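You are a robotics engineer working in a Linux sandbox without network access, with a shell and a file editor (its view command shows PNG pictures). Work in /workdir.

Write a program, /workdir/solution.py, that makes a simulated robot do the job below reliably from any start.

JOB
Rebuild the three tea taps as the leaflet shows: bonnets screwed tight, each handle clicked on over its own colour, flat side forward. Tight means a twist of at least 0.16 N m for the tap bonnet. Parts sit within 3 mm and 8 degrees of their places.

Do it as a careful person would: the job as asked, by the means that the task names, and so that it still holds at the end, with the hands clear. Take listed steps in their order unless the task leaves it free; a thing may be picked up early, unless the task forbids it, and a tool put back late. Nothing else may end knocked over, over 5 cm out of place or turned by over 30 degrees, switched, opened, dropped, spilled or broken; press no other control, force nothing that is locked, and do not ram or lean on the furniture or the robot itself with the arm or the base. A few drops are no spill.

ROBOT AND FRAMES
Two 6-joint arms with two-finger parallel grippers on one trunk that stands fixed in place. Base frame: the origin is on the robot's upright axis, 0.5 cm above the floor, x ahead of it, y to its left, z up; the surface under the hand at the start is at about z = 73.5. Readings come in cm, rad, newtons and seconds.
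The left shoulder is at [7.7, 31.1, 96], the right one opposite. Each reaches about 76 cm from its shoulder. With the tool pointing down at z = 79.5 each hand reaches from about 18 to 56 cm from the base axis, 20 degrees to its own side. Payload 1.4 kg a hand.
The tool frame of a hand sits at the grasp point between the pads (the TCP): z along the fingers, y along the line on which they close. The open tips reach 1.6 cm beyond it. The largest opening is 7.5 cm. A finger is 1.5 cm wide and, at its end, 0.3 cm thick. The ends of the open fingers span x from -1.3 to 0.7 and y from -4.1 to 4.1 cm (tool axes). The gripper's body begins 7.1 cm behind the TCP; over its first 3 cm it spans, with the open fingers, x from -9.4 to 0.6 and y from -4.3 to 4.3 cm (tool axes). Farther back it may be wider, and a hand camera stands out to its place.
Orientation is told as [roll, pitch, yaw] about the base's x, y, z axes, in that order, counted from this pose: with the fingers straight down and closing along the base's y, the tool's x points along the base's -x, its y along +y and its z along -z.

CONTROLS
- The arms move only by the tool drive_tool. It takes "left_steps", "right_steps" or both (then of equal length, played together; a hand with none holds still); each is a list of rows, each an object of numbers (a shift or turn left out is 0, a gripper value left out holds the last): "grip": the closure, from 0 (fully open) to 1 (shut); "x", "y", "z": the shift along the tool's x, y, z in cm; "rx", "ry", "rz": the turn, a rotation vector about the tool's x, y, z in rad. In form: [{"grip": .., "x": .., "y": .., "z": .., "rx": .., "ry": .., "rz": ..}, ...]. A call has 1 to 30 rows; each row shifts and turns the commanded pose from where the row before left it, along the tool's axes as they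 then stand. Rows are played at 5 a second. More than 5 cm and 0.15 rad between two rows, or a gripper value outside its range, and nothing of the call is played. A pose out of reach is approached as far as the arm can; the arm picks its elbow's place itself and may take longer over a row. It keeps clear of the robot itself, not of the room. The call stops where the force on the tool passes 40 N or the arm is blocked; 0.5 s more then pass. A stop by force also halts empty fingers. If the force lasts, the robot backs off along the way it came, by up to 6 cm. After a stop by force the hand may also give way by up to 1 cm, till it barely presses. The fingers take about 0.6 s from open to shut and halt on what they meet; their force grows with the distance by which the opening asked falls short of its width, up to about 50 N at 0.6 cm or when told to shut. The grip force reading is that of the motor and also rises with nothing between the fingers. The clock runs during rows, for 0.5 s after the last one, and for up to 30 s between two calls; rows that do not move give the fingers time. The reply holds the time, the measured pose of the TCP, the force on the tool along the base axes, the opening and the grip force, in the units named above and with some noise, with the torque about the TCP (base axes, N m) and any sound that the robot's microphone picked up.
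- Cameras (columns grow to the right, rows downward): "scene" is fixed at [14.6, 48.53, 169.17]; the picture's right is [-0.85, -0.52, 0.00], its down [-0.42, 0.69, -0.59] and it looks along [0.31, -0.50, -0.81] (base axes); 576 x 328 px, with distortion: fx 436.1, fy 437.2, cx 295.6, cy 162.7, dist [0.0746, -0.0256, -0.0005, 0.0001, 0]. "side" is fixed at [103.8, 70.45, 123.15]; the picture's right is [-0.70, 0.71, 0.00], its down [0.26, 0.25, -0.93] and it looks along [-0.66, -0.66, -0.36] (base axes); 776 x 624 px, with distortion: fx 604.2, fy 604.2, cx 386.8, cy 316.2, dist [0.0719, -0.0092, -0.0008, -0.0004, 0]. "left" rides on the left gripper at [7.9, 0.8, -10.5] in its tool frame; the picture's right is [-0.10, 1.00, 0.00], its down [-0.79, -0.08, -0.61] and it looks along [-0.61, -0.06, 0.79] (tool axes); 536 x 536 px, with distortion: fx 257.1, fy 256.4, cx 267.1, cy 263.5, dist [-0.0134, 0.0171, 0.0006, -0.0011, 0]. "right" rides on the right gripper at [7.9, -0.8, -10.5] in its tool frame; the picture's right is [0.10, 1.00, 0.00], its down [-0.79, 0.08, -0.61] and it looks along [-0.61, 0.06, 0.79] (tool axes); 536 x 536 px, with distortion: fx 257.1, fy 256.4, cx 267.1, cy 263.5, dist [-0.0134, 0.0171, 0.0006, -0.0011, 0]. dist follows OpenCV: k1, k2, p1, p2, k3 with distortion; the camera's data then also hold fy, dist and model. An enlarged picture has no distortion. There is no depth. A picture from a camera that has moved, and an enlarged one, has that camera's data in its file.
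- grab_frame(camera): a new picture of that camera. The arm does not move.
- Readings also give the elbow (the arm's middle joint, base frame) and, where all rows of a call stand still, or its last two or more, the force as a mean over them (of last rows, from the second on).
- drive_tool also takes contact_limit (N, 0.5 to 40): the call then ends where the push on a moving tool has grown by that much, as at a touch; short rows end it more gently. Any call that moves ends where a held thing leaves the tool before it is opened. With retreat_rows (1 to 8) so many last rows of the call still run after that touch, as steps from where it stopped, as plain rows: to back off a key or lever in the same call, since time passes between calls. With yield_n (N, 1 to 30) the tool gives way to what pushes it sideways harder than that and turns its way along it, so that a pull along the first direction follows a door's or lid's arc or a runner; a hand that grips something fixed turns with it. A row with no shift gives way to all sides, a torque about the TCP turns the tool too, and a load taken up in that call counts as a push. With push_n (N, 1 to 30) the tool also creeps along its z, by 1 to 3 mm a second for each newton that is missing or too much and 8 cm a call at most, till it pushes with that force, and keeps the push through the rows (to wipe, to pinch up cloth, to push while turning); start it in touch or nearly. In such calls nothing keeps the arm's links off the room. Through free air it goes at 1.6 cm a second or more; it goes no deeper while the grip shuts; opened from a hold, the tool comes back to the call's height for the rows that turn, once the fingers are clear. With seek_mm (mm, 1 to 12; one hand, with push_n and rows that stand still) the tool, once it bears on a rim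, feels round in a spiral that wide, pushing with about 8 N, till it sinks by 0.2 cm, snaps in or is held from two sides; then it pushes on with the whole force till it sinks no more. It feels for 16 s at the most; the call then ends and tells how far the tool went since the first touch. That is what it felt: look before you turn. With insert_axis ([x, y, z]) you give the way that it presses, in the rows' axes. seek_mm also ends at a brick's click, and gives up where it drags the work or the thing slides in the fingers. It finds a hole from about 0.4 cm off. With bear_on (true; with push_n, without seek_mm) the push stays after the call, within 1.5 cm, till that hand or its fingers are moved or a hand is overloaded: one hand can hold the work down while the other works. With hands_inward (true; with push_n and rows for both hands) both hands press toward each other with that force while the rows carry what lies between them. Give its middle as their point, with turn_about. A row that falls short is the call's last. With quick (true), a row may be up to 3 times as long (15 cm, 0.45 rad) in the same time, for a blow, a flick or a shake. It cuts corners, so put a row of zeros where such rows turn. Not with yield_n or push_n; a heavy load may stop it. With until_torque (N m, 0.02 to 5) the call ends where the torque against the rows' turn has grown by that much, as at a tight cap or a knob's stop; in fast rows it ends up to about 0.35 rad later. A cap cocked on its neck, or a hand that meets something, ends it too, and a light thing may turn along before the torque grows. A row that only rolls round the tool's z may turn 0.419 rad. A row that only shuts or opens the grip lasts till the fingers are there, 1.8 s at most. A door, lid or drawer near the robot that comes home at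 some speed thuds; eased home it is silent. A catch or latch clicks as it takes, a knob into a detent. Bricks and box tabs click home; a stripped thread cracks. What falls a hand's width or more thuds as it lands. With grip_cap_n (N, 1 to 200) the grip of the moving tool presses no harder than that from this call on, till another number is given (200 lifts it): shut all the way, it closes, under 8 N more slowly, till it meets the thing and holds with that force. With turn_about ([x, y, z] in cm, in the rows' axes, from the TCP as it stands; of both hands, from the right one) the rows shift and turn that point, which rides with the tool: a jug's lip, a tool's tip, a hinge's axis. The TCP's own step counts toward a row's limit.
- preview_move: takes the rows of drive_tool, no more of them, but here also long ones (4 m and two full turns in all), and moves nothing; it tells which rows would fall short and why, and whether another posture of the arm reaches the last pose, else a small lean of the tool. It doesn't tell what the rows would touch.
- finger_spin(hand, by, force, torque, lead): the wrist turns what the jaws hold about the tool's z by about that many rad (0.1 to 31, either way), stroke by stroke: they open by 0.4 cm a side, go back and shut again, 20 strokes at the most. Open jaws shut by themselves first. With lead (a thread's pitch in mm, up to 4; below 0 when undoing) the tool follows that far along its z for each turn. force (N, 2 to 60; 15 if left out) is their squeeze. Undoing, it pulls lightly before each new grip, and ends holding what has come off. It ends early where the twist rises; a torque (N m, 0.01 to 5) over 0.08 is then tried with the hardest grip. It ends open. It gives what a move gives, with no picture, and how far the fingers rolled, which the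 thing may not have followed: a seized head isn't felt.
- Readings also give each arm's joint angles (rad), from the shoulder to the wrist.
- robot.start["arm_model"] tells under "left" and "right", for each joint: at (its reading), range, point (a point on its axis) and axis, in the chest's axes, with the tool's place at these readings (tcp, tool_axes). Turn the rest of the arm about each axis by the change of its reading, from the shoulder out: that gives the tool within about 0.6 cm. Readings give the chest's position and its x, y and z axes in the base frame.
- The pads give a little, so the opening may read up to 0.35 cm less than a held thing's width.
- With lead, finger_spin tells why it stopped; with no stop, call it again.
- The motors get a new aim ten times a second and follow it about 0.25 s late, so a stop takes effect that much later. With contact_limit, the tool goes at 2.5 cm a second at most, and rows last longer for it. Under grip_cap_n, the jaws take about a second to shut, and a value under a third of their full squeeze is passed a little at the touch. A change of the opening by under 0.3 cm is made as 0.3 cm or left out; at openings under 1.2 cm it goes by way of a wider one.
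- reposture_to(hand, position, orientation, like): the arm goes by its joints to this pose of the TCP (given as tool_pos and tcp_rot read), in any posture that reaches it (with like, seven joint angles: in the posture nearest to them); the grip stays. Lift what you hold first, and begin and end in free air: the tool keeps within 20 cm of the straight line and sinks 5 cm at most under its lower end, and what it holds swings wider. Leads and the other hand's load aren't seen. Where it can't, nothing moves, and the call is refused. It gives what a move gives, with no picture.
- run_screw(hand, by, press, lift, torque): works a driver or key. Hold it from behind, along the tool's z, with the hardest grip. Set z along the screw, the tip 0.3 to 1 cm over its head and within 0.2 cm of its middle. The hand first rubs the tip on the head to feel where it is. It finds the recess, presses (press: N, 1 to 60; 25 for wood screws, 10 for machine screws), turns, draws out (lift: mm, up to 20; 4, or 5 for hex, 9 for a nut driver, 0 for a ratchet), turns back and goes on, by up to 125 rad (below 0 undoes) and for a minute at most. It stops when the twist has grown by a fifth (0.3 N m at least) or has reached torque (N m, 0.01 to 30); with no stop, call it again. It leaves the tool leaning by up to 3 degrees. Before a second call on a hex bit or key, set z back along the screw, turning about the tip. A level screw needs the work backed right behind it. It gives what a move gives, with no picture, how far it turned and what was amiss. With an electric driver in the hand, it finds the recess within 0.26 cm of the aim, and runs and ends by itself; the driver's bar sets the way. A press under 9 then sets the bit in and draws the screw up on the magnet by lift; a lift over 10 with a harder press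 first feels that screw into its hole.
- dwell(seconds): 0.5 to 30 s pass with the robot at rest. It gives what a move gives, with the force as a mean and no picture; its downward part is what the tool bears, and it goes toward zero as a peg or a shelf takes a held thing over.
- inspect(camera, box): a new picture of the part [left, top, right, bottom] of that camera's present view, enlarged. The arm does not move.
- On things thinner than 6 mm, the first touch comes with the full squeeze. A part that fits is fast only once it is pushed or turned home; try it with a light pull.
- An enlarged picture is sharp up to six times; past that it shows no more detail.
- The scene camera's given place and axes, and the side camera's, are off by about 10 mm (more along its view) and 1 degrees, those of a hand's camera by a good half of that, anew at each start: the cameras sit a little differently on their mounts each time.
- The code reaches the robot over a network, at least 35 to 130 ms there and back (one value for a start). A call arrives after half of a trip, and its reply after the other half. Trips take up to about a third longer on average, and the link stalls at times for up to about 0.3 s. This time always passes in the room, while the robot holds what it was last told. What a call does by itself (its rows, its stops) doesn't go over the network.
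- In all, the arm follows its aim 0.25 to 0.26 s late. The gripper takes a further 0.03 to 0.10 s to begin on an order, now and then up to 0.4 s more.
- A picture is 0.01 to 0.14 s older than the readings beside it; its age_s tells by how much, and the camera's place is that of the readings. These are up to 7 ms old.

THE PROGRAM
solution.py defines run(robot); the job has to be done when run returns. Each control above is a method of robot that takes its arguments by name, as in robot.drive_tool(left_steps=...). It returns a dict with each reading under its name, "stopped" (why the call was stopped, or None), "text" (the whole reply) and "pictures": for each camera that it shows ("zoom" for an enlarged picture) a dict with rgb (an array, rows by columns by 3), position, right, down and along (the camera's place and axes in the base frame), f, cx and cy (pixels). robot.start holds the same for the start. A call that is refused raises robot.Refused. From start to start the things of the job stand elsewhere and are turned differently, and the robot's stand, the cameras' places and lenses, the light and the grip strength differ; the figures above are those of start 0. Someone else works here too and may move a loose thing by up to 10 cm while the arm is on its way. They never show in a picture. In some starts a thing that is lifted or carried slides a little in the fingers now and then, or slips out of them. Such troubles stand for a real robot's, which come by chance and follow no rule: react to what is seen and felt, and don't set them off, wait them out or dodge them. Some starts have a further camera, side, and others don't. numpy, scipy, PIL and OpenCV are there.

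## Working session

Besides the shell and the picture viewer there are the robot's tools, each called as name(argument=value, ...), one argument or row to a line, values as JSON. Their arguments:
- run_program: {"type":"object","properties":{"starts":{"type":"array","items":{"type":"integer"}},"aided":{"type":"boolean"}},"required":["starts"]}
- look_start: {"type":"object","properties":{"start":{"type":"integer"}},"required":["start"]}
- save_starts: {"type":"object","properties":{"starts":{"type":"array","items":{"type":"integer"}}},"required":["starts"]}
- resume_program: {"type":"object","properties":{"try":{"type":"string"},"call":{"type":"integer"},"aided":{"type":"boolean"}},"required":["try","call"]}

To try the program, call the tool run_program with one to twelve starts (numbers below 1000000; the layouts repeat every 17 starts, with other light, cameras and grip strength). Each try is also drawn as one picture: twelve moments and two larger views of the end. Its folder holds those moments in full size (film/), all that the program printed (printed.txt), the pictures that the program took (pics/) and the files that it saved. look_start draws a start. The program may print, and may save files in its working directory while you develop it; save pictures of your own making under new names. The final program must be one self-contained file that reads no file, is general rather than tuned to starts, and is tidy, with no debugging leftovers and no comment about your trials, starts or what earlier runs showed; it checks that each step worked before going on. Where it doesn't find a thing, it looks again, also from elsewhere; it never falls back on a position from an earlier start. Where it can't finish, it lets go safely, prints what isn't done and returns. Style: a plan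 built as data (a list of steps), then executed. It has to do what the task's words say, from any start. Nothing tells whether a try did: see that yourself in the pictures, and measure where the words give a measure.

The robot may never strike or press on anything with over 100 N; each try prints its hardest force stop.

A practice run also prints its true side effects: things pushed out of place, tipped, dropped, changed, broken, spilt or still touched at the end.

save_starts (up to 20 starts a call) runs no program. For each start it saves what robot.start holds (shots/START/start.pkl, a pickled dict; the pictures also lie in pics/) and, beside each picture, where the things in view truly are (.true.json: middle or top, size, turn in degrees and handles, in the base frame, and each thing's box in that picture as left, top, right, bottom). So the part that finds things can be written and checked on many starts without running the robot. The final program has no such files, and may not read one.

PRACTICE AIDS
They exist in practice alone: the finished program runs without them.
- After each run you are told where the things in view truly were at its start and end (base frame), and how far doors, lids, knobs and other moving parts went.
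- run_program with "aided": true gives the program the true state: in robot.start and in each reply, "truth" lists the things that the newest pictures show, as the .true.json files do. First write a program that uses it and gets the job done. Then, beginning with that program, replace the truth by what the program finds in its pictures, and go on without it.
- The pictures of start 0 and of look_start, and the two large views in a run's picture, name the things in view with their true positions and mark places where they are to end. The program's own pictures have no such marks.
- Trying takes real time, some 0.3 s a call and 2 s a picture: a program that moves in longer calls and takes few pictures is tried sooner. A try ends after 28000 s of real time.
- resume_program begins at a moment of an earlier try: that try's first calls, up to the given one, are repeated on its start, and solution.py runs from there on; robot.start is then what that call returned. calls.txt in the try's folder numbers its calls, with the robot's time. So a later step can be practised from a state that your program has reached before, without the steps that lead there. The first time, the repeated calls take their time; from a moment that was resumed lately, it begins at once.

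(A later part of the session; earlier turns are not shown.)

```bash
cd /workdir && cat dev/m7*.py
```

```text
from m6_hand import *  #dev

# ---------------------------------------------------------------- handling parts

TILTS = np.arange(-177, 180, 5) * DEG
SPINS = np.arange(-180, 180, 10) * DEG
FEELING = ((0, 0), (0, 0), (0.13, 0), (-0.13, 0), (0, 0.13), (0, -0.13), (0.26, 0), (-0.26, 0))
STROKE = 90 * DEG
TIGHT_READING = 0.34
LIGHT_PUSH, HARDEST_PUSH = 4, 30


@functools.cache
def grips_on(kind):
    """Poses of the tool in a part's frame, in a table. Its rows: by the part's sides at each tilt, then by its
    ends. Its columns: turned about the part's axis."""
    holds = [(kind.hold if abs(tilt) < 135 * DEG else kind.size[2] / 2, tool_rotation(0, tilt)) for tilt in TILTS]
    holds += [(min(kind.size[2] / 2, 0.7 * kind.hold), turn((side * np.pi / 2, 0, 0))) for side in (1, -1)]
    return np.array([[flat_pose(0, 0, z, spin) @ pose(-rotation @ PAD, rotation) for spin in SPINS]
                     for z, rotation in holds])


def in_tap(tap, z, yaw=0.0):
    return flat_pose(0, TAPS[tap], z, yaw)


def cheapest(costs):
    return np.unravel_index(costs.argmin(), costs.shape)


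class Hand(SeeingArm):
    """Takes, fits, screws and presses parts."""

    def take(self, reply):
        super().take(reply)
        for sound in re.findall("snap|pop", str(reply.get("heard"))) if self.held else ():
            self.held.fast = sound == "snap" and self.held.name == "handle"

    def play(self, aims, opening=None, **options):
        super().play(aims, opening, **options)
        if self.held and opening is None:
            if self.stopped:
                self.take(self.robot.dwell(seconds=1))
            if self.opening < 0.7 * self.held.width(inv(self.held.at)) - 0.15:
                self.lose(self.held, "slipped out of the fingers")

    def lose(self, part, how):
        part.on, part.at, part.tap = None, inv(self.places["stand"]) @ self.where(part), None
        raise Trouble(f"the {part.name} {how}")

    def grip_costs(self, part, at):
        """How awkward each grip is on a part at this pose. A handle is taken by its flats, edges or ends."""
        grips = grips_on(part.kind)
        usable = abs(grips[..., :3, 1]).max(-1) > (0.999 if part.name == "handle" else 0)
        costs = np.full(usable.shape, np.inf)
        if not self.held:
            costs[usable] = self.costs(part, at, grips[usable])
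        return costs

    def tap_costs(self, part, tap, grips):
        """A table, by grip and the part's yaw, of how awkward it is to put a part in a tap."""
        seats = self.places["stand"] @ [in_tap(tap, part.kind.lowered, yaw) for yaw in SPINS]
        askew = 0.5 * wrap(SPINS, np.pi) ** 2 if part.name == "handle" else 0
        return self.costs(part, seats, grips[..., None, :, :]) + askew

    def must_see(self, name):
        if not self.look(name):
            self.go(raised(self.tool, 3))
            if not (self.look(name) or self.find(name, self.picture())):
                raise Trouble(f"the {name} is not in sight")

    def servo(self, name, goal, point=PAD, within=0.1):
        """Takes the tool to a pose given in the frame of the stand or a board, and checks by looking."""
        for _ in range(3):
            self.settle(self.places[name] @ goal, point, within)
            self.look(name)
            say('   servo miss', carry(self.places[name] @ goal, point) - carry(self.tool, point))  #dev
            if self.misses(self.places[name] @ goal, point) < 1.4 * within:
                break

    def lower(self, goal, force):
        """Sinks to goal in short steps, pushing harder while it sticks, up to force (N). Gives the last push."""
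        push = 0
        for _ in range(45):
            left = (self.tool - goal)[2, 3]
            if left < 0.08 or push > force:
                break
            self.follow([raised(goal, max(left - 0.3, 0))], push=push)
            say('      lower', len(LOG) - 1, push, carry(self.tool, PAD) - carry(goal, PAD), self.force, self.opening)  #dev
            push = push + 2 if left - (self.tool - goal)[2, 3] < 0.1 else max(push - 1, 0)
        return push

    def bear(self, goal, push):
        """Pushes down with this force, at the height where the tool is, over goal."""
        self.follow([raised(goal, (self.tool - goal)[2, 3])], push=push)
        say('      push', len(LOG) - 1, push, carry(self.tool, PAD) - carry(goal, PAD), self.force, self.opening)  #dev

    def see_resting(self, part):
        """Measures a part that lies loose, or in its tap, where it may have sunk or tipped."""
        if not part.tap:
            doubt = ((0.5, 0.5, 0.3), 0.08) if part.stray else ((0.15, 0.15, 0.03), (0.005, 0.005, 0.05))
            nearby = [pose(turn(UP * way)[0]) @ part.at for way in SPINS[::6]]
            return self.examine(part, spread(*doubt, pose(part.middle, part.at[:3, :3].T)), nearby * part.stray)
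        sunk = [in_tap(part.tap, z, yaw_of(part.at)) for z in np.arange(part.kind.seat, part.kind.entered + 0.5, 0.55)]
        tipped = [in_tap(part.tap, min(part.kind.entered, 9.3) + lean / 2) @ pose(rotation=turn(lean * turn(UP * way)[0]))
                  for lean in (0.2, 0.45, 0.8) for way in SPINS[::4] if part.name != "handle"]
        return self.examine(part, spread((0.05, 0.05, 0.3), (0.03, 0.03, 0.15)), sunk + tipped)

    def see_tap(self, tap):
        """Measures the parts that show in a tap."""
        inside = [part for part in self.parts if part.tap == tap]
        self.look("stand")
        for part in inside[-2:]:
            if part is inside[-1] or part.name == "stem":
                if not self.see_resting(part) and not self.held:
                    self.lose(part, f"did not stay in the {tap} tap")
                say('   NOW', part.at[:3, 3] - (0, TAPS[tap], 0), int(lean_of(part.at) / DEG), int(yaw_of(part.at) / DEG))  #dev

    def see_held(self):
        """Measures the held part, which may have swung or slid between the pads."""
        part = self.held
        doubt = spread(0.05, (0.015, 0.06, 0.015), inv(part.at) @ pose(PAD)) * (1 + 8 * part.stray) + spread((0, 0, 0.2), 0)
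        swung = [about(PAD, turn((0, swing, 0))) @ part.at for swing in (-0.44, -0.22, 0.22, 0.44)]
        return self.examine(part, doubt, [*swung, inv(self.tool) @ raised(self.where(part), -0.7)])

    def come_over(self, part, grip):
        """Brings the open fingers to just above a part and measures where it is."""
        top = corners_of(placed(part.shape, part.at))[:, 2].max() - carry(part.at @ grip, PAD)[2] + 0.8
        for _ in range(2):
            self.travel(raised(self.where(part) @ grip, top + 3), part.gape(grip))
            (self.look if part.stray else self.must_see)(part.on)
            if self.misses(raised(self.where(part) @ grip, top + 3), PAD) < 2.5:
                break
        self.servo(part.on, raised(part.at @ grip, top + 0.7), within=0.2)
        if not self.see_resting(part):
            self.lose(part, "is not where it was")

    def close_on(self, part, grip):
        """Brings the fingers down round a part and shuts them."""
        self.settle(raised(self.where(part) @ grip, (self.tool - self.where(part) @ grip)[2, 3]), PAD, 0.35)
        self.go(raised(self.where(part) @ grip, 0.1), step=0.6, learn=0.3)
        if part.stray:
            self.settle(self.where(part) @ grip, PAD, 0.14)
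        else:
            self.servo(part.on, part.at @ grip)
        self.relax()
        self.grip(0, part.kind.squeeze)
        say('   closed', len(LOG) - 1, self.opening, carry(self.tool, PAD) - carry(self.where(part) @ grip, PAD))  #dev
        if abs(self.opening - part.width(grip)) > 0.45:
            self.grip(part.gape(grip))
            raise Trouble(f"the fingers missed the {part.name}")

    def take_hold(self, part, grip):
        self.come_over(part, grip)
        self.close_on(part, grip)
        part.on, part.at = self.side, inv(self.tool) @ self.where(part)
        part.at[1, 3] -= carry(part.at @ grip, PAD)[1]

    def pick(self, part, grip):
        self.take_hold(part, grip)
        part.tap, part.fast = None, False
        self.go(raised(self.tool, 3), step=0.5)

    def let_go(self, ground, tap=None):
        """Opens the fingers and lifts them clear of the part."""
        part = self.held
        at = inv(self.places[ground]) @ self.where(part)
        self.grip(part.gape(inv(part.at)))
        part.on, part.at, part.tap, part.stray = ground, at, tap, not tap
        self.go(raised(self.tool, 3.5), step=0.7, learn=0.3)

    def leave_in(self, tap):
        self.look("stand")
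        self.let_go("stand", tap)
        self.see_tap(tap)

    def insert(self, tap, rise=0.0):
        """Lowers the held part lightly into a tap or over its stem, feeling round if it does not go; its seat
        stands higher by rise. Gives the tool's pose in the stand's frame at which the part would be seated."""
        part, kind = self.held, self.held.kind
        yaw = SPINS[self.tap_costs(part, tap, inv(part.at)).argmin()]

        def goal(z):
            return in_tap(tap, z + rise, yaw) @ inv(part.at)

        self.travel(self.places["stand"] @ goal(kind.clear + 3))
        self.must_see("stand")
        self.see_held()
        if not np.isfinite(self.costs(part, self.places["stand"] @ in_tap(tap, kind.entered, yaw), inv(part.at)[None])):
            raise Trouble(f"the {part.name} has turned in the fingers")
        for ahead, aside in FEELING:
            nudge = pose(turn(UP * yaw_of(goal(0))) @ (ahead, aside, 0))
            self.servo("stand", nudge @ goal(kind.clear + 0.45), part.at[:3, 3])
            self.see_held()
            self.settle(self.places["stand"] @ nudge @ goal(kind.clear + 0.35), part.at[:3, 3], 0.13)
            self.lower(self.places["stand"] @ nudge @ goal(kind.lowered), LIGHT_PUSH)
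            left = (self.tool - self.places["stand"] @ goal(kind.entered))[2, 3]
            say('   LOWERED', ahead, aside, left + kind.entered + rise)  #dev
            if left < 0:
                return goal(kind.seat - rise)
            self.go(self.places["stand"] @ nudge @ goal(kind.clear + 0.45), step=0.5)
        self.go(raised(self.tool, 2.5), step=0.5)
        self.see_tap(tap)
        raise Trouble(f"the {part.name} does not go into the {tap} tap")

    def ease_down(self, goal):
        """Sets the held spring square on the stem's flange: if it falls or rocks there, it may jump off."""
        self.look("stand")
        part, goal = self.held, self.places["stand"] @ goal
        for slack in np.linspace(1, 1.8, 16):
            self.go(raised(goal, 0.4))
            self.go(goal, learn=0.25)
            say('      ease', carry(self.tool, PAD) - carry(goal, PAD), lean_of(self.where(part)) / DEG)  #dev
            miss = norm((self.where(part) - goal @ part.at)[:3, 3])
            if miss < 0.12 * slack and lean_of(self.where(part)) < 0.45 * slack * DEG:
                break
        self.see_held()
        if lean_of(self.where(part)) > 4.5 * DEG:
            raise Trouble("the spring has turned in the fingers")

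    def press_home(self, goal):
        """Pushes the held stem down to goal, and then somewhat harder than that took."""
        goal = self.places["stand"] @ goal
        push = self.lower(goal, HARDEST_PUSH)
        for more in (4, 7, 9):
            self.bear(goal, min(push + more, HARDEST_PUSH))
        self.bear(goal, 3)

    def screw_stroke(self, part, readings):
        """Turns the gripped bonnet clockwise, in short steps once the torque rises. Adds to the readings of the
        torque (N m) about its axis and tells whether it has come tight."""
        axis, first, turned = carry(self.places["stand"], (0, TAPS[part.tap], 0)), self.tool, 0.0
        while turned < STROKE - 0.01:
            angles = turned + np.linspace(0, min((5 if readings[-1] > 0.15 else 15) * DEG, STROKE - turned), 4)[1:]
            start, turned = raised(first, (self.tool - first)[2, 3]), angles[-1]
            poses = [about(axis, turn(-UP * angle)) @ start for angle in angles]
            self.follow(poses, push=3)
            readings.append((self.torque + np.cross(self.tool[:3, 3] - axis, self.force) / 100)[2])
            say('      tw', len(LOG) - 1, turned / DEG, 'lag', wrap(yaw_of(self.tool) - yaw_of(poses[-1])) / DEG, 'tz', readings[-1], carry(self.tool, PAD) - carry(poses[-1], PAD), self.force, self.opening)  #dev
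            if readings[-2] > TIGHT_READING - 0.1 and readings[-1] > TIGHT_READING:
                return True
            if self.stopped or self.misses(poses[-1], PAD) > 0.7:
                break
        return False

    def screw(self, part, grip):
        """Screws a bonnet down, stroke by stroke. Tells whether it has come tight."""
        readings = [0.0]
        self.come_over(part, grip)
        for _ in range(14):
            part.at = in_tap(part.tap, part.at[2, 3])
            say('   STROKE', part.at[2, 3])  #dev
            self.close_on(part, grip)
            first = self.tool
            tight = self.screw_stroke(part, readings)
            self.relax()
            self.grip(part.gape(grip) + 0.4)
            if tight:
                break
            back = np.linspace(wrap(yaw_of(self.tool) - yaw_of(first)), 0, 14)
            self.follow([self.where(part) @ flat_pose(0, 0, 0.2, angle) @ grip for angle in back])
            self.examine(part, spread((0.05, 0.05, 0.3), 0.03))
        self.go(raised(self.tool, 3.5), step=0.7)
        return tight

    def click_on(self, part, grip):
        """Turns a handle on its stem till its flat side is forward, and presses till it clicks."""
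        self.take_hold(part, grip)
        for _ in range(4):
            self.look("stand")
            self.see_held()
            at = inv(self.places["stand"]) @ self.where(part)
            askew = wrap(yaw_of(at), np.pi)
            goal = self.places["stand"] @ in_tap(part.tap, at[2, 3], yaw_of(at) - askew) @ inv(part.at)
            say('   askew', askew / DEG, lean_of(at) / DEG, at[:3, 3])  #dev
            if abs(askew) < 2 * DEG and lean_of(at) < 2 * DEG:
                break
            left = np.linspace(askew, 0, 2 + int(abs(askew) / (4 * DEG)))[1:]
            self.follow([about((goal @ part.at)[:3, 3], turn(UP * angle)) @ goal for angle in left], push=1)
        for push in range(6, HARDEST_PUSH + 1, 2):
            if part.fast or (goal - self.tool)[2, 3] > 0.9:
                break
            self.bear(goal, push)
        self.bear(goal, 3)
        self.relax()
        self.leave_in(part.tap)

    def back_off(self):
        """Frees the hand after a step that did not work."""
        self.relax()
        if not self.held:
            self.grip(min(self.opening + 1, FULL_OPENING))
        self.go(raised(self.tool, np.clip(TABLE_HEIGHT + 24 - self.tool[2, 3], 0, 5)), step=0.7)

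    def park(self):
        if self.tool[0, 3] > 28 or self.tool[1, 3] * self.outward < 35 or self.tool[2, 3] < 94:
            self.stand_at(26, 38, 97, 0, 10)
```

```bash
cd /workdir && cat dev/m9*.py dev/devlog.py dev/cover.py dev/dry.py dev/build.py
```

```text
from m8_stray import *  #dev

# ---------------------------------------------------------------- the job

Step = namedtuple("Step", "action part tap")
PLAN = [
    Step("survey", None, None),
    *(Step("fit", "plug", tap) for tap in reversed(TAPS)),
    *(Step("seat", "plug", tap) for tap in TAPS),
    *(Step("fit", "stem", tap) for tap in reversed(TAPS)),
    *(Step("fit", "spring", tap) for tap in reversed(TAPS)),
    *(Step(action, "bonnet", tap) for tap in TAPS for action in ("fit", "tighten")),
    *(Step(action, "handle", tap) for tap in TAPS for action in ("fit", "click")),
]
ATTEMPTS = 6
# Searching: tiles along a side, how far (cm) the camera stands aside, and how good a fit has to be.
SWEEPS = ((3, 0, 1.3), (3, 14, 1.3), (7, -12, 1.2))
CALIBRATION_POSES = ((32, 25, 96, 0, -5), (34, 30, 92, 0, -15), (30, 20, 94, -20, -10))
SURVEY_POSES = ((34, 18, 98, 0, 25), (38, 26, 100, 0, 20), (36, 8, 100, -10, 20), (42, 20, 96, 0, 20), (30, 30, 102, 0, 15))


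class Job:
    def __init__(self, robot):
        self.robot = robot
        self.parts = [Part(name, kind.board, pose((kind.column, y, BOARD_TOP[kind.board])))
                      for name, kind in KINDS.items() for y in BOARD_ROWS]
        self.hands = [Retriever(robot, side, self.parts) for side in ("left", "right")]

    def use(self, hand):
        for other in self.hands:
            if other is not hand:
                other.park()
        return hand

    def easiest(self, parts, costs_of):
        """The hand, part and grip with the least cost, or None."""
        costs, hand, part = min(((costs_of(hand, part), hand, part) for hand in self.hands for part in parts),
                                key=lambda option: option[0].min())
        say('   EASIEST', hand.side, self.parts.index(part), cheapest(costs)[0] * 5 - 177, cheapest(costs)[1] * 10 - 180, costs.min())  #dev
        if np.isfinite(costs.min()):
            return self.use(hand), part, grips_on(part.kind)[cheapest(costs)]

    def part_in(self, name, tap):
        return next((part for part in self.parts if (part.name, part.tap) == (name, tap)), None)

    def survey(self, *_):
        """Finds the cameras' mounts, the stand, the boards and the handles' colours."""
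        for hand, board in zip(self.hands, BOARD_TOP):
            for spot in CALIBRATION_POSES:
                hand.stand_at(*spot, FULL_OPENING)
                if hand.calibrate():
                    break
            else:
                raise Trouble(f"the {hand.side} camera does not show its fingers")
            missing = [board, "stand"]
            for spot in SURVEY_POSES:
                self.use(hand).stand_at(*spot, 0)
                view = hand.picture()
                missing = [name for name in missing if not hand.find(name, view)]
                if not missing:
                    break
            else:
                raise Trouble(f"the {missing[0]} is not found")
        for hand, other in itertools.permutations(self.hands):
            for name, at in list(other.places.items()):
                hand.places.setdefault(name, hand.places["stand"] @ inv(other.places["stand"]) @ at)
        self.read_colours(self.hands[1])

    def read_colours(self, hand):
        handles = [part for part in self.parts if part.name == "handle"]
        spots = [(0, y, z) for y in (-0.7, 0, 0.7) for z in np.linspace(1, 6, 8)]
        seen = hand.colours(np.vstack([carry(hand.where(part), spots) for part in handles]))
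        seen = np.median(seen.reshape(len(handles), -1, 3), axis=1)
        order = max(itertools.permutations(TAPS), key=lambda order: (unit(seen) * unit([TINTS[c] for c in order])).sum())
        say('colours', order, seen.ravel())  #dev
        for part, colour in zip(handles, order):
            part.colour = colour

    def search(self, part, tap):
        """Looks for a lost part in the tap, then on the table ever farther round where it was last, and then
        again from other places. Tells whether it is found."""
        def hand_over(place, aside):
            free = [hand for hand in self.hands if not hand.held]
            hand = self.use(max(free, key=lambda hand: hand.outward * carry(hand.places["stand"], place)[1]))
            hand.peer_at(carry(hand.places["stand"], place), aside)
            return hand

        def in_the_tap():
            if self.part_in(part.name, tap):
                return False
            hand = hand_over((0, TAPS[tap], 0), 0)
            return hand.confirm(part, hand.places["stand"] @ in_tap(tap, part.kind.seat, yaw_of(part.at)), tap)

        def on_the_table(count, aside, strictness):
            for place in carry(part.at, part.middle) * (1, 1, 0) + square(TILE, count):
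                x, y, _ = carry(self.hands[0].places["stand"], place)
                if 16 < x < 76 and abs(y) < 58:
                    hand = hand_over(place, aside)
                    fit = hand.scan(part, carry(hand.places["stand"], place))
                    if fit.support > strictness * part.kind.support and hand.confirm(part, fit.pose):
                        return True
            return False

        say('   SEARCH', part.name, part.at[:3, 3])  #dev
        return in_the_tap() or any(on_the_table(*sweep) for sweep in SWEEPS)

    def spares(self, name, tap):
        """The part of this kind that is in the tap, or else those that could go there. Lost ones are sought first."""
        for part in self.parts:
            if not part.on and not part.missing:
                part.missing = not self.search(part, tap)
        found = [part for part in self.parts if part.name == name and part.on and part.colour in ("any", tap)]
        spares = [part for part in found if part.tap == tap] or [part for part in found if not part.tap]
        if not spares:
            raise Trouble(f"no {name} for the {tap} tap is to be found")
        return spares

    def fetch(self, name, tap, taps):
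        """Gets a part for a tap into a hand, in a grip that is good for all these taps. Gives that hand."""
        for _ in range(5):
            spares = self.spares(name, tap)
            hand = next((hand for hand in self.hands if hand.held in spares), None) or self.take_up(spares, taps)
            if np.isfinite(hand.putting_costs(hand.held, taps, inv(hand.held.at))):
                return self.use(hand)
            self.use(hand).lay_down(taps)
        raise Trouble(f"the {name} can't be taken the right way up")

    def take_up(self, spares, taps):
        """Picks the part that is easiest to bring to the taps, straight or else by way of the table."""
        sample, grips = spares[0], grips_on(spares[0].kind)[:, :18:9]
        for costs_of in (lambda hand: np.tile(hand.putting_costs(sample, taps, grips).repeat(9, axis=1), 2),
                         lambda hand: hand.detours(sample, taps)[2]):
            onward = {hand: costs_of(hand) for hand in self.hands}
            if choice := self.easiest(spares, lambda hand, part: hand.grip_costs(part, hand.where(part)) + onward[hand]):
                hand, part, grip = choice
                hand.pick(part, grip)
                return hand
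        raise Trouble(f"no hand can take the {sample.name}")

    def fit(self, name, tap):
        """Brings a part to its tap, or sets the one that is askew in it in afresh."""
        part = self.part_in(name, tap)
        if part and part.sits:
            return
        hand = self.fetch(name, tap, [tap])
        part, seated = hand.held, hand.insert(tap)
        if name == "spring":
            hand.ease_down(seated)
            self.part_in("stem", tap).kind = KINDS["stem"]._replace(hold=3.0)
        else:
            hand.relax()
        hand.leave_in(tap)
        if not part.sits:
            raise Trouble(f"the {name} is askew in the {tap} tap")

    def seat(self, name, tap):
        """Pushes a plug that stands proud down into its tap, with a stem."""
        part = self.part_in(name, tap)
        if part.rise > 0.25:
            hand = self.fetch("stem", tap, TAPS)
            hand.press_home(hand.insert(tap, part.rise))
            hand.go(raised(hand.tool, 5), step=0.5)
            hand.see_tap(tap)
        if part.rise > 0.25:
            raise Trouble(f"the plug sticks in the {tap} tap")

    def reach(self, part, costs_of):
        """The hand and grip that are best for working on a part in its tap."""
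        if choice := self.easiest([part], costs_of):
            return choice[::2]
        raise Trouble(f"no hand reaches the {part.name} of the {part.tap} tap")

    def tighten(self, name, tap):
        def stroke_costs(hand, part):
            costs = hand.grip_costs(part, hand.where(part))
            return np.max([np.roll(costs, k, axis=1) for k in range(round(STROKE / np.ptp(SPINS[:2])) + 1)], axis=0)

        part = self.part_in(name, tap)
        if not part.fast:
            part.at = in_tap(tap, part.at[2, 3])
            hand, grip = self.reach(part, stroke_costs)
            tight = hand.screw(part, grip)
            hand.see_tap(tap)
            part.fast = tight and part.rise < 0.3
            say('   TIGHT', tight)  #dev
        if not part.fast:
            raise Trouble(f"the bonnet of the {tap} tap is not tight")

    def click(self, name, tap):
        def turning_costs(hand, part):
            straight = hand.where(part) @ flat_pose(0, 0, 0, -wrap(yaw_of(part.at), np.pi))
            return hand.grip_costs(part, hand.where(part)) + hand.grip_costs(part, straight)

        def done():
            return part.fast and abs(wrap(yaw_of(part.at), np.pi)) < 5 * DEG

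        part = self.part_in(name, tap)
        if not done():
            hand, grip = self.reach(part, turning_costs)
            hand.click_on(part, grip)
        if not done():
            raise Trouble(f"the {tap} handle is not clicked on straight")

    def carry_out(self, step):
        """Tries a step a few times, after making good what has come undone at its tap. Tells whether it worked."""
        steps = [other for other in PLAN[:PLAN.index(step) + 1] if other.tap == step.tap]
        for attempt in range(ATTEMPTS):
            note_step(self, step, attempt)  #dev
            try:
                for hand in self.hands if attempt else ():
                    hand.back_off()
                for other in steps:
                    getattr(self, other.action)(other.part, other.tap)
                return True
            except (Trouble, self.robot.Refused) as trouble:
                problem = trouble
                say('TROUBLE', len(LOG) - 1, problem)  #dev
        print("Giving up on a step:", problem)
        self.clear_hands()
        return False

    def clear_hands(self):
        """Lays down what the hands hold and takes them away from the work."""
        for hand in self.hands * 2:
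            with contextlib.suppress(Trouble, self.robot.Refused):
                hand.back_off()
                if hand.held:
                    self.use(hand).lay_down(TAPS)
                hand.park()


def run(robot):
    job, undone = Job(robot), []
    for step in PLAN:
        if dev_skip(job, step): continue  #dev
        if any(failed.tap in (None, step.tap) for failed in undone) or not job.carry_out(step):
            undone.append(step)
    job.clear_hands()
    for step in undone:
        print("Not done:", *filter(None, (step.action, step.tap, step.part)))
import pickle as _pk, time as _tm
np.set_printoptions(precision=2, suppress=True, linewidth=200)
LOG = []
SNAPS = {}
RESUME = None
def say(*a):
    open('out.txt', 'a').write(' '.join('%.2f' % x if isinstance(x, (float, np.floating)) else str(x) for x in a) + '\n')
class Budget(BaseException): pass
def note_move(arm, reply):
    if not hasattr(arm, 'aim'): return
    if len(LOG) > 2800: raise Budget()
    r = {a: b for a, b in reply.items() if a not in ('pictures', 'text')}
    LOG.append(dict(kind='move', side=arm.side, aim=arm.aim, read=arm.posture, skew=arm.skew, q=arm.angles, sag=arm.sag, r=r))
    if r.get('heard') or r['stopped']: say('   !!', len(LOG) - 1, r['time'], r['stopped'], r.get('heard'))
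def _pack(reply):
    p = dict(list(reply['pictures'].values())[0]); p['rgb'] = cv2.imencode('.jpg', np.asarray(p['rgb']), [cv2.IMWRITE_JPEG_QUALITY, 95, cv2.IMWRITE_JPEG_SAMPLING_FACTOR, cv2.IMWRITE_JPEG_SAMPLING_FACTOR_444])[1]
    return p
def note_pic(arm, reply, **k):
    LOG.append(dict(kind='pic', side=arm.side, pic=_pack(reply), read=arm.posture, skew=arm.skew, w=arm.opening, truth=reply.get('truth'), **k))
def save_log():
    _pk.dump(LOG, open('log.pkl', 'wb')); _pk.dump(SNAPS, open('snaps.pkl', 'wb'))
    say('END calls', len(LOG), 'cpu', _tm.process_time())
def note_fit(what, fit):
    next(e for e in LOG[::-1] if e['kind'] == 'pic')['fits'].append((what, fit.pose, fit.support))
def true_near(part, at):
    T = [t for t in next(e for e in LOG[::-1] if e['kind'] == 'pic')['truth'] or [] if part.name in t['name']]
    if not T: return ''
    c = carry(at, part.middle); t = min(T, key=lambda t: norm(c - t['centre']))
    return 'TRUE %s tilt %s yaw %s d %s' % (t['centre'], t['tilt'], t['yaw'], (c - t['centre']).round(1))
def note_step(job, step, attempt):
    say('STEP', PLAN.index(step), 'call', len(LOG), *step, 'attempt', attempt)
    SNAPS[len(LOG)] = _pk.dumps((PLAN.index(step), [{**vars(p), "kind": 0} for p in job.parts], [{k: v for k, v in vars(h).items() if k not in ('robot', 'parts', 'wide', 'chain')} for h in job.hands],
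        {k: ({c: {**p, 'rgb': np.shape(p['rgb'])} for c, p in v.items()} if k == 'pictures' else v) for k, v in job.robot.start.items()}))
def dev_skip(job, step):
    global RESUME
    if not RESUME: return False
    if PLAN.index(step) < RESUME[0]: return True
    for p, d in zip(job.parts, RESUME[1]): vars(p).update({**d, 'kind': p.kind})
    for h, d in zip(job.hands, RESUME[2]): vars(h).update(d)
    RESUME = None
def dev_scene(job):
    for h in job.hands: h.park(); h.stand_at(16, 54, 100, 65, 0)
    for cam in ('scene', 'side'):
        if cam not in job.robot.start['pictures']: continue
        v = View(job.robot.start['pictures'][cam])
        for y in (-30, 0, 30):
            px = v.project(carry(inv(v.stated), [(x, y + d, 74) for x in (30, 72) for d in (-17, 17)]))
            r = job.robot.inspect(camera=cam, box=[int(e) for e in (*np.maximum(px.min(0), 0), *np.minimum(px.max(0), v.size))])
            LOG.append(dict(kind='scene', cam=cam, y=y, pic=_pack(r), truth=r.get('truth'), places=dict(job.hands[0].places), parts=[(p.name, p.on, p.at, p.colour) for p in job.parts]))
    say('SCENE', len(LOG) - 1)
    for h in job.hands: h.stand_at(30, 33, 97, 0, 20)
def dev_lost(job, part):
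    if not getattr(part, 'noted', 0):
        part.noted = 1; say('LOST', part.name, part.at[:3, 3]); dev_scene(job)
        for h in job.hands:
            for spot in ((38, 26, 96, 0, 10), (36, 6, 96, -10, 10)):
                h.stand_at(*spot, 0); h.look('stand')
            h.park()
    return False
"""coverage of the regrasp planner for random fallen parts"""
import sys,pickle,time;sys.path.insert(0,'/workdir');sys.path.insert(0,'/workdir/dev')
from dry import *
rng=np.random.default_rng(int(sys.argv[1]));N=int(sys.argv[2])
for name in KINDS:
    res=[];t0=time.time()
    job=mk(int(rng.integers(17)));part=next(p for p in job.parts if p.name==name);tap='red' if name in('plug','stem','spring') else 'green'
    part.colour=tap if name=='handle' else 'any'
    h=job.hands[0];a=h.where(part)[:3,3];b=carry(h.places['stand'],(0,0,0))
    g=grips_on(part.kind)[:,:18:9]
    D={k:np.tile(k.putting_costs(part,[tap],g).repeat(9,axis=1),2) for k in job.hands};t1=time.time()
    E={k:k.detours(part,[tap]) for k in job.hands};t2=time.time()
    print(name,'rests',E[h][1].reshape(-1,12).round(0).tolist())
    for n in range(N):
        s=a+(b-a)*rng.uniform(0,1.2)+rng.normal(0,4,3)*(1,1,0)
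        R=[r for r in part.rests([rng.uniform(-3.14,3.14)]) if r[2,2]<.9]
        W=pose(h.on_ground(s[None])[0])@R[rng.integers(len(R))]
        part.on=None
        if distance_to(h.things(),carry(W,part.middle)[None])<.55: continue
        part.on='stand';part.at=inv(h.places['stand'])@W
        C={k:k.grip_costs(part,W) for k in job.hands}
        d=min((C[k]+D[k]).min() for k in C);e=min((C[k]+E[k][2]).min() for k in C);e2=min((C[k]+E[k][2])[:-2].min() for k in C)
        res.append('d%.0f'%d if d<99 else ('r%.0f'%e+('E' if e2>99 else '')) if e<99 else 'X(%d,%d)'%tuple(part.at[:2,3]))
    print('  ',' '.join(res),'| %.1f %.1f'%(t1-t0,t2-t1))
"""dry run of the grip planning on all layouts"""
import sys,pickle,time;sys.path.insert(0,'/workdir')
import solution as S
from solution import *
S.say=lambda *a:None
LY=pickle.load(open('/workdir/tmp/layouts.pkl','rb'))
class R: pass
def mk(s):
    r=R();r.start=pickle.load(open(f'/workdir/shots/{s}/start.pkl','rb'));job=Job(r)
    for h in job.hands: h.places=dict(LY[s]);h.park=lambda:None
    return job
if __name__=='__main__':
  for s in map(int,sys.argv[1:]):
    job=mk(s);out=[];t0=time.time()
    for step in PLAN:
        try:
            if step.action in('fit','seat'):
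                def pick(h):
                    def f(part,grip):
                        f.e=h.chain.solve(h.where(part)@grip)[0][2];f.y=yaw_of(h.where(part)@grip);part.on,part.at=h.side,inv(grip)
                    return f
                for h in job.hands: h.pick=pick(h)
                h=job.fetch(job.spares(step.part,step.tap),[step.tap]) if step.action=='fit' else job.fetch(job.spares('stem',0),TAPS);p=h.held;c=h.tap_costs(p,step.tap,[inv(p.at)]);g=inv(p.at)
                if step.action=='seat': out.append('S%s c%.2f'%(h.side[0],c.min()));continue
                p.on,p.tap,p.at='stand',step.tap,in_tap(step.tap,p.kind.seat,SPINS[c.argmin()]);T=h.where(p)@g
            if step.action=='tighten':
                p=job.part_in(step.part,step.tap)
                def sc(h):
                    c=h.grip_costs(p,h.where(p));return np.max([np.roll(c,k,1) for k in range(10)],0)
                h,t,sp=job.easiest(sc);out.append('T%s t%.0f y%.0f'%(h.side[0],t/DEG,yaw_of(h.where(p)@grip_on(p,t,sp))/DEG))
            if step.action=='click':
                p=job.part_in(step.part,step.tap);st=p.at@flat_pose(0,0,0,-wrap(yaw_of(p.at),np.pi))
                h,t,sp=job.easiest(lambda h:sum(h.grip_costs(p,h.places['stand']@a) for a in(p.at,st)));p.at=st;out.append('C%s t%.0f'%(h.side[0],t/DEG))
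        except Trouble as e: out.append('FAIL '+str(e))
    print(s,' | '.join(o for o in out if o[:2] in('Sl','Sr','FA') or o[:3]=='st'+'lr'[0] and 0),round(time.time()-t0))
"""python3 dev/build.py [final | dev | experiment.py] [RUN CALL]: joins the modules into solution.py (with RUN CALL: for resume_program)"""
import sys,glob,re,pickle,base64
D='/workdir/dev/';mode=sys.argv[1] if len(sys.argv)>1 else 'dev'
out=[]
for f in sorted(glob.glob(D+'m[0-9]*.py')):
    L=[l for l in open(f).read().split('\n') if not re.match(r'from m\d\w* import \*',l)]
    if mode=='final': L=[l for l in L if not l.endswith('#dev')]
    out.append('\n'.join(L).strip('\n'))
    if mode!='final' and f.endswith('m1_geom.py'): out.append(open(D+'devlog.py').read())
if mode not in('final','dev'): out.append(open(D+mode).read())
if len(sys.argv)>2:
    s=pickle.load(open(f'/workdir/runs/{sys.argv[2]}/snaps.pkl','rb'))[int(sys.argv[3])]
    out.append('import base64\nRESUME=_pk.loads(base64.b64decode(%r))'%base64.b64encode(s))
if mode!='final': out.append('''_run=run
class _Proxy:
    def __init__(s,r,start): s._r=r;s.start=start
    def __getattr__(s,k): return getattr(s._r,k)
def run(robot):
    import traceback
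    if RESUME:
        st=RESUME[3]
        for p in st['pictures'].values(): p['rgb']=np.zeros(p['rgb'],np.uint8)
        robot=_Proxy(robot,st)
    try: _run(robot)
    except (Exception,Budget): say(traceback.format_exc());print(traceback.format_exc()[-600:])
    finally: save_log()''')
open('/workdir/solution.py','w').write('\n\n\n'.join(out)+'\n')
compile(open('/workdir/solution.py').read(),'solution.py','exec')
```

```bash
cd /workdir && python3 dev/build.py dev && cat dev/brief.py dev/track.py dev/v.py dev/offl.py
```

```text
"""brief.py RUN... : one line per step"""
import sys,re,glob
only=[a[1:] for a in sys.argv[1:] if a[0]=='+']
for pat in [a for a in sys.argv[1:] if a[0]!='+']:
  for d in sorted(glob.glob(f'/workdir/runs/{pat}')):
    print('==',d.split('/')[-1]);line=''
    def flush():
        if line and (not only or any(o in line for o in only)): print(re.sub(r'\[ ','[',re.sub(' +',' ',line)).replace(' 0.',' .').replace('e0.','e.').replace('-0.','-.').replace('[0.','[.'))
    for l in open(d+'/out.txt'):
        w=l.replace(' board','').split()
        if not w: continue
        if w[0]=='STEP': flush();line=f'{w[3]} {w[4]} {w[5]} {w[6]}'+(f' #{w[8]}' if w[8]!='0' else '')+':'
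        elif w[0]=='tw': line+=' %d'%round(100*float(w[6]))
        elif w[0]=='STROKE': line+=' |'+w[1]+':'
        elif w[0]=='push': line+=' p'+w[2]
        elif w[0]=='wig': line+=' w'+w[2]
        elif w[0]=='look' and float(w[3])<.45: line+=f' LOOK{w[1]}={w[3]}'
        elif w[0]=='examine': m=re.search(r' (\d\.\d\d) (\d+) moved',l);line+=' e'+m.group(1)
        elif w[0]=='!!': line+=' !!'+' '.join(w[3:])[:70].replace('None','')
        elif w[0].isupper() or w[0] in('askew','Traceback'): line+=' '+l.strip().replace(' True','')
    flush()
"""track.py RUN first last name... : true places (stand frame of the moving hand) of parts near the pads"""
import sys;sys.path.insert(0,'/workdir/dev')
from v import *
L=log(sys.argv[1]);a,b=int(sys.argv[2]),int(sys.argv[3]);pl={}
for i,e in enumerate(L[:b+1]):
    if e['kind']=='pic' and 'stand' in e['places']: pl[e['side']]=e['places']['stand']
    if i<a or e['kind']=='scene': continue
    T=(e.get('truth') or e.get('r',{}).get('truth') or []);S=inv(pl[e['side']]);pad=carry(e['read']@e['skew'],(-.1,0,1.25))
    s='%d %s pad %s'%(i,e['kind'][0],carry(S,pad).round(2))
    if e['kind']=='move': r=e['r'];s+=' w%.2f F%s t%.1f'%(r[e['side']+'_grip_width'],np.round(r[e['side']+'_ft_force']).astype(int),r['time'])
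    for t in T:
        if any(n in t['name'] for n in sys.argv[4:]) and norm(pad-t['centre'])<8: s+=' | %s %s %s'%(t['name'].split()[-1][:3],np.array(t['centre']),t['tilt'])
    print(re.sub(' +',' ',s))
"""v.py run idx... [-h H] [-c cols] [-n]: pictures of a log with their fits"""
import sys;sys.path.insert(0,'/workdir/dev')
from util import *
from m4_vision import *
def mkparts(e):
    P=[]
    for n,on,at,c in e['parts']:
        p=Part(n,on,at);p.colour=c;P.append(p)
    return P
def draw(e,plain=False):
    v=view(e);im=v.rgb.copy();tool=e['read']@e['skew'];cam=tool@e['mount'];P=mkparts(e)
    H=placed(hand_shape(round(e['w'],1)),tool)
    for what,at,sup in ([] if plain else e['fits']):
        sh=P[what].shape if isinstance(what,int) else FIXTURE_SHAPES[what]+[s for p in P if p.on==what for s in placed(p.shape,p.at)]
        overlay(v,sh,at,cam,H,im=im,spacing=7)
    if not plain: overlay(v,hand_shape(e['w']),tool,cam,col=(255,255,0),im=im,spacing=9)
    return im
if __name__=='__main__':
    a=sys.argv[1:];o={}
    for k in('-h','-c'):
        if k in a: i=a.index(k);o[k]=int(a[i+1]);del a[i:i+2]
    plain='-n' in a;a=[x for x in a if x!='-n']
    ims=[];lab=[]
    for x in a:
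        if '_' in x: L=log(x);continue
        i=int(x)
        while L[i]['kind']!='pic': i+=1
        ims.append(draw(L[i],plain));lab.append(i)
    show(ims,cols=o.get('-c',4),labels=lab,h=o.get('-h',360))
import sys;sys.path.insert(0,'/workdir/dev')
from v import *
def sight_of(e,but):
    P=mkparts(e);tool=e['read']@e['skew'];o=placed(hand_shape(round(e['w'],1)),tool)
    fr={**e['places'],e['side']:tool}
    for n,at in e['places'].items():
        if n!=but: o+=placed(FIXTURE_SHAPES[n],at)
    for k,p in enumerate(P):
        if k!=but and p.on in fr and p.on!=but: o+=placed(p.shape,fr[p.on]@p.at)
    return Sight(view(e),tool@e['mount'],o),P,fr
def exams(pat):
    for d in sorted(glob.glob('/workdir/runs/'+pat)):
        L=log(d.split('/')[-1])
        for i,e in enumerate(L):
            if e['kind']=='pic' and e['fits'] and isinstance(e['fits'][0][0],int): yield d.split('/')[-1],i,e,e['fits'][0][0]
```

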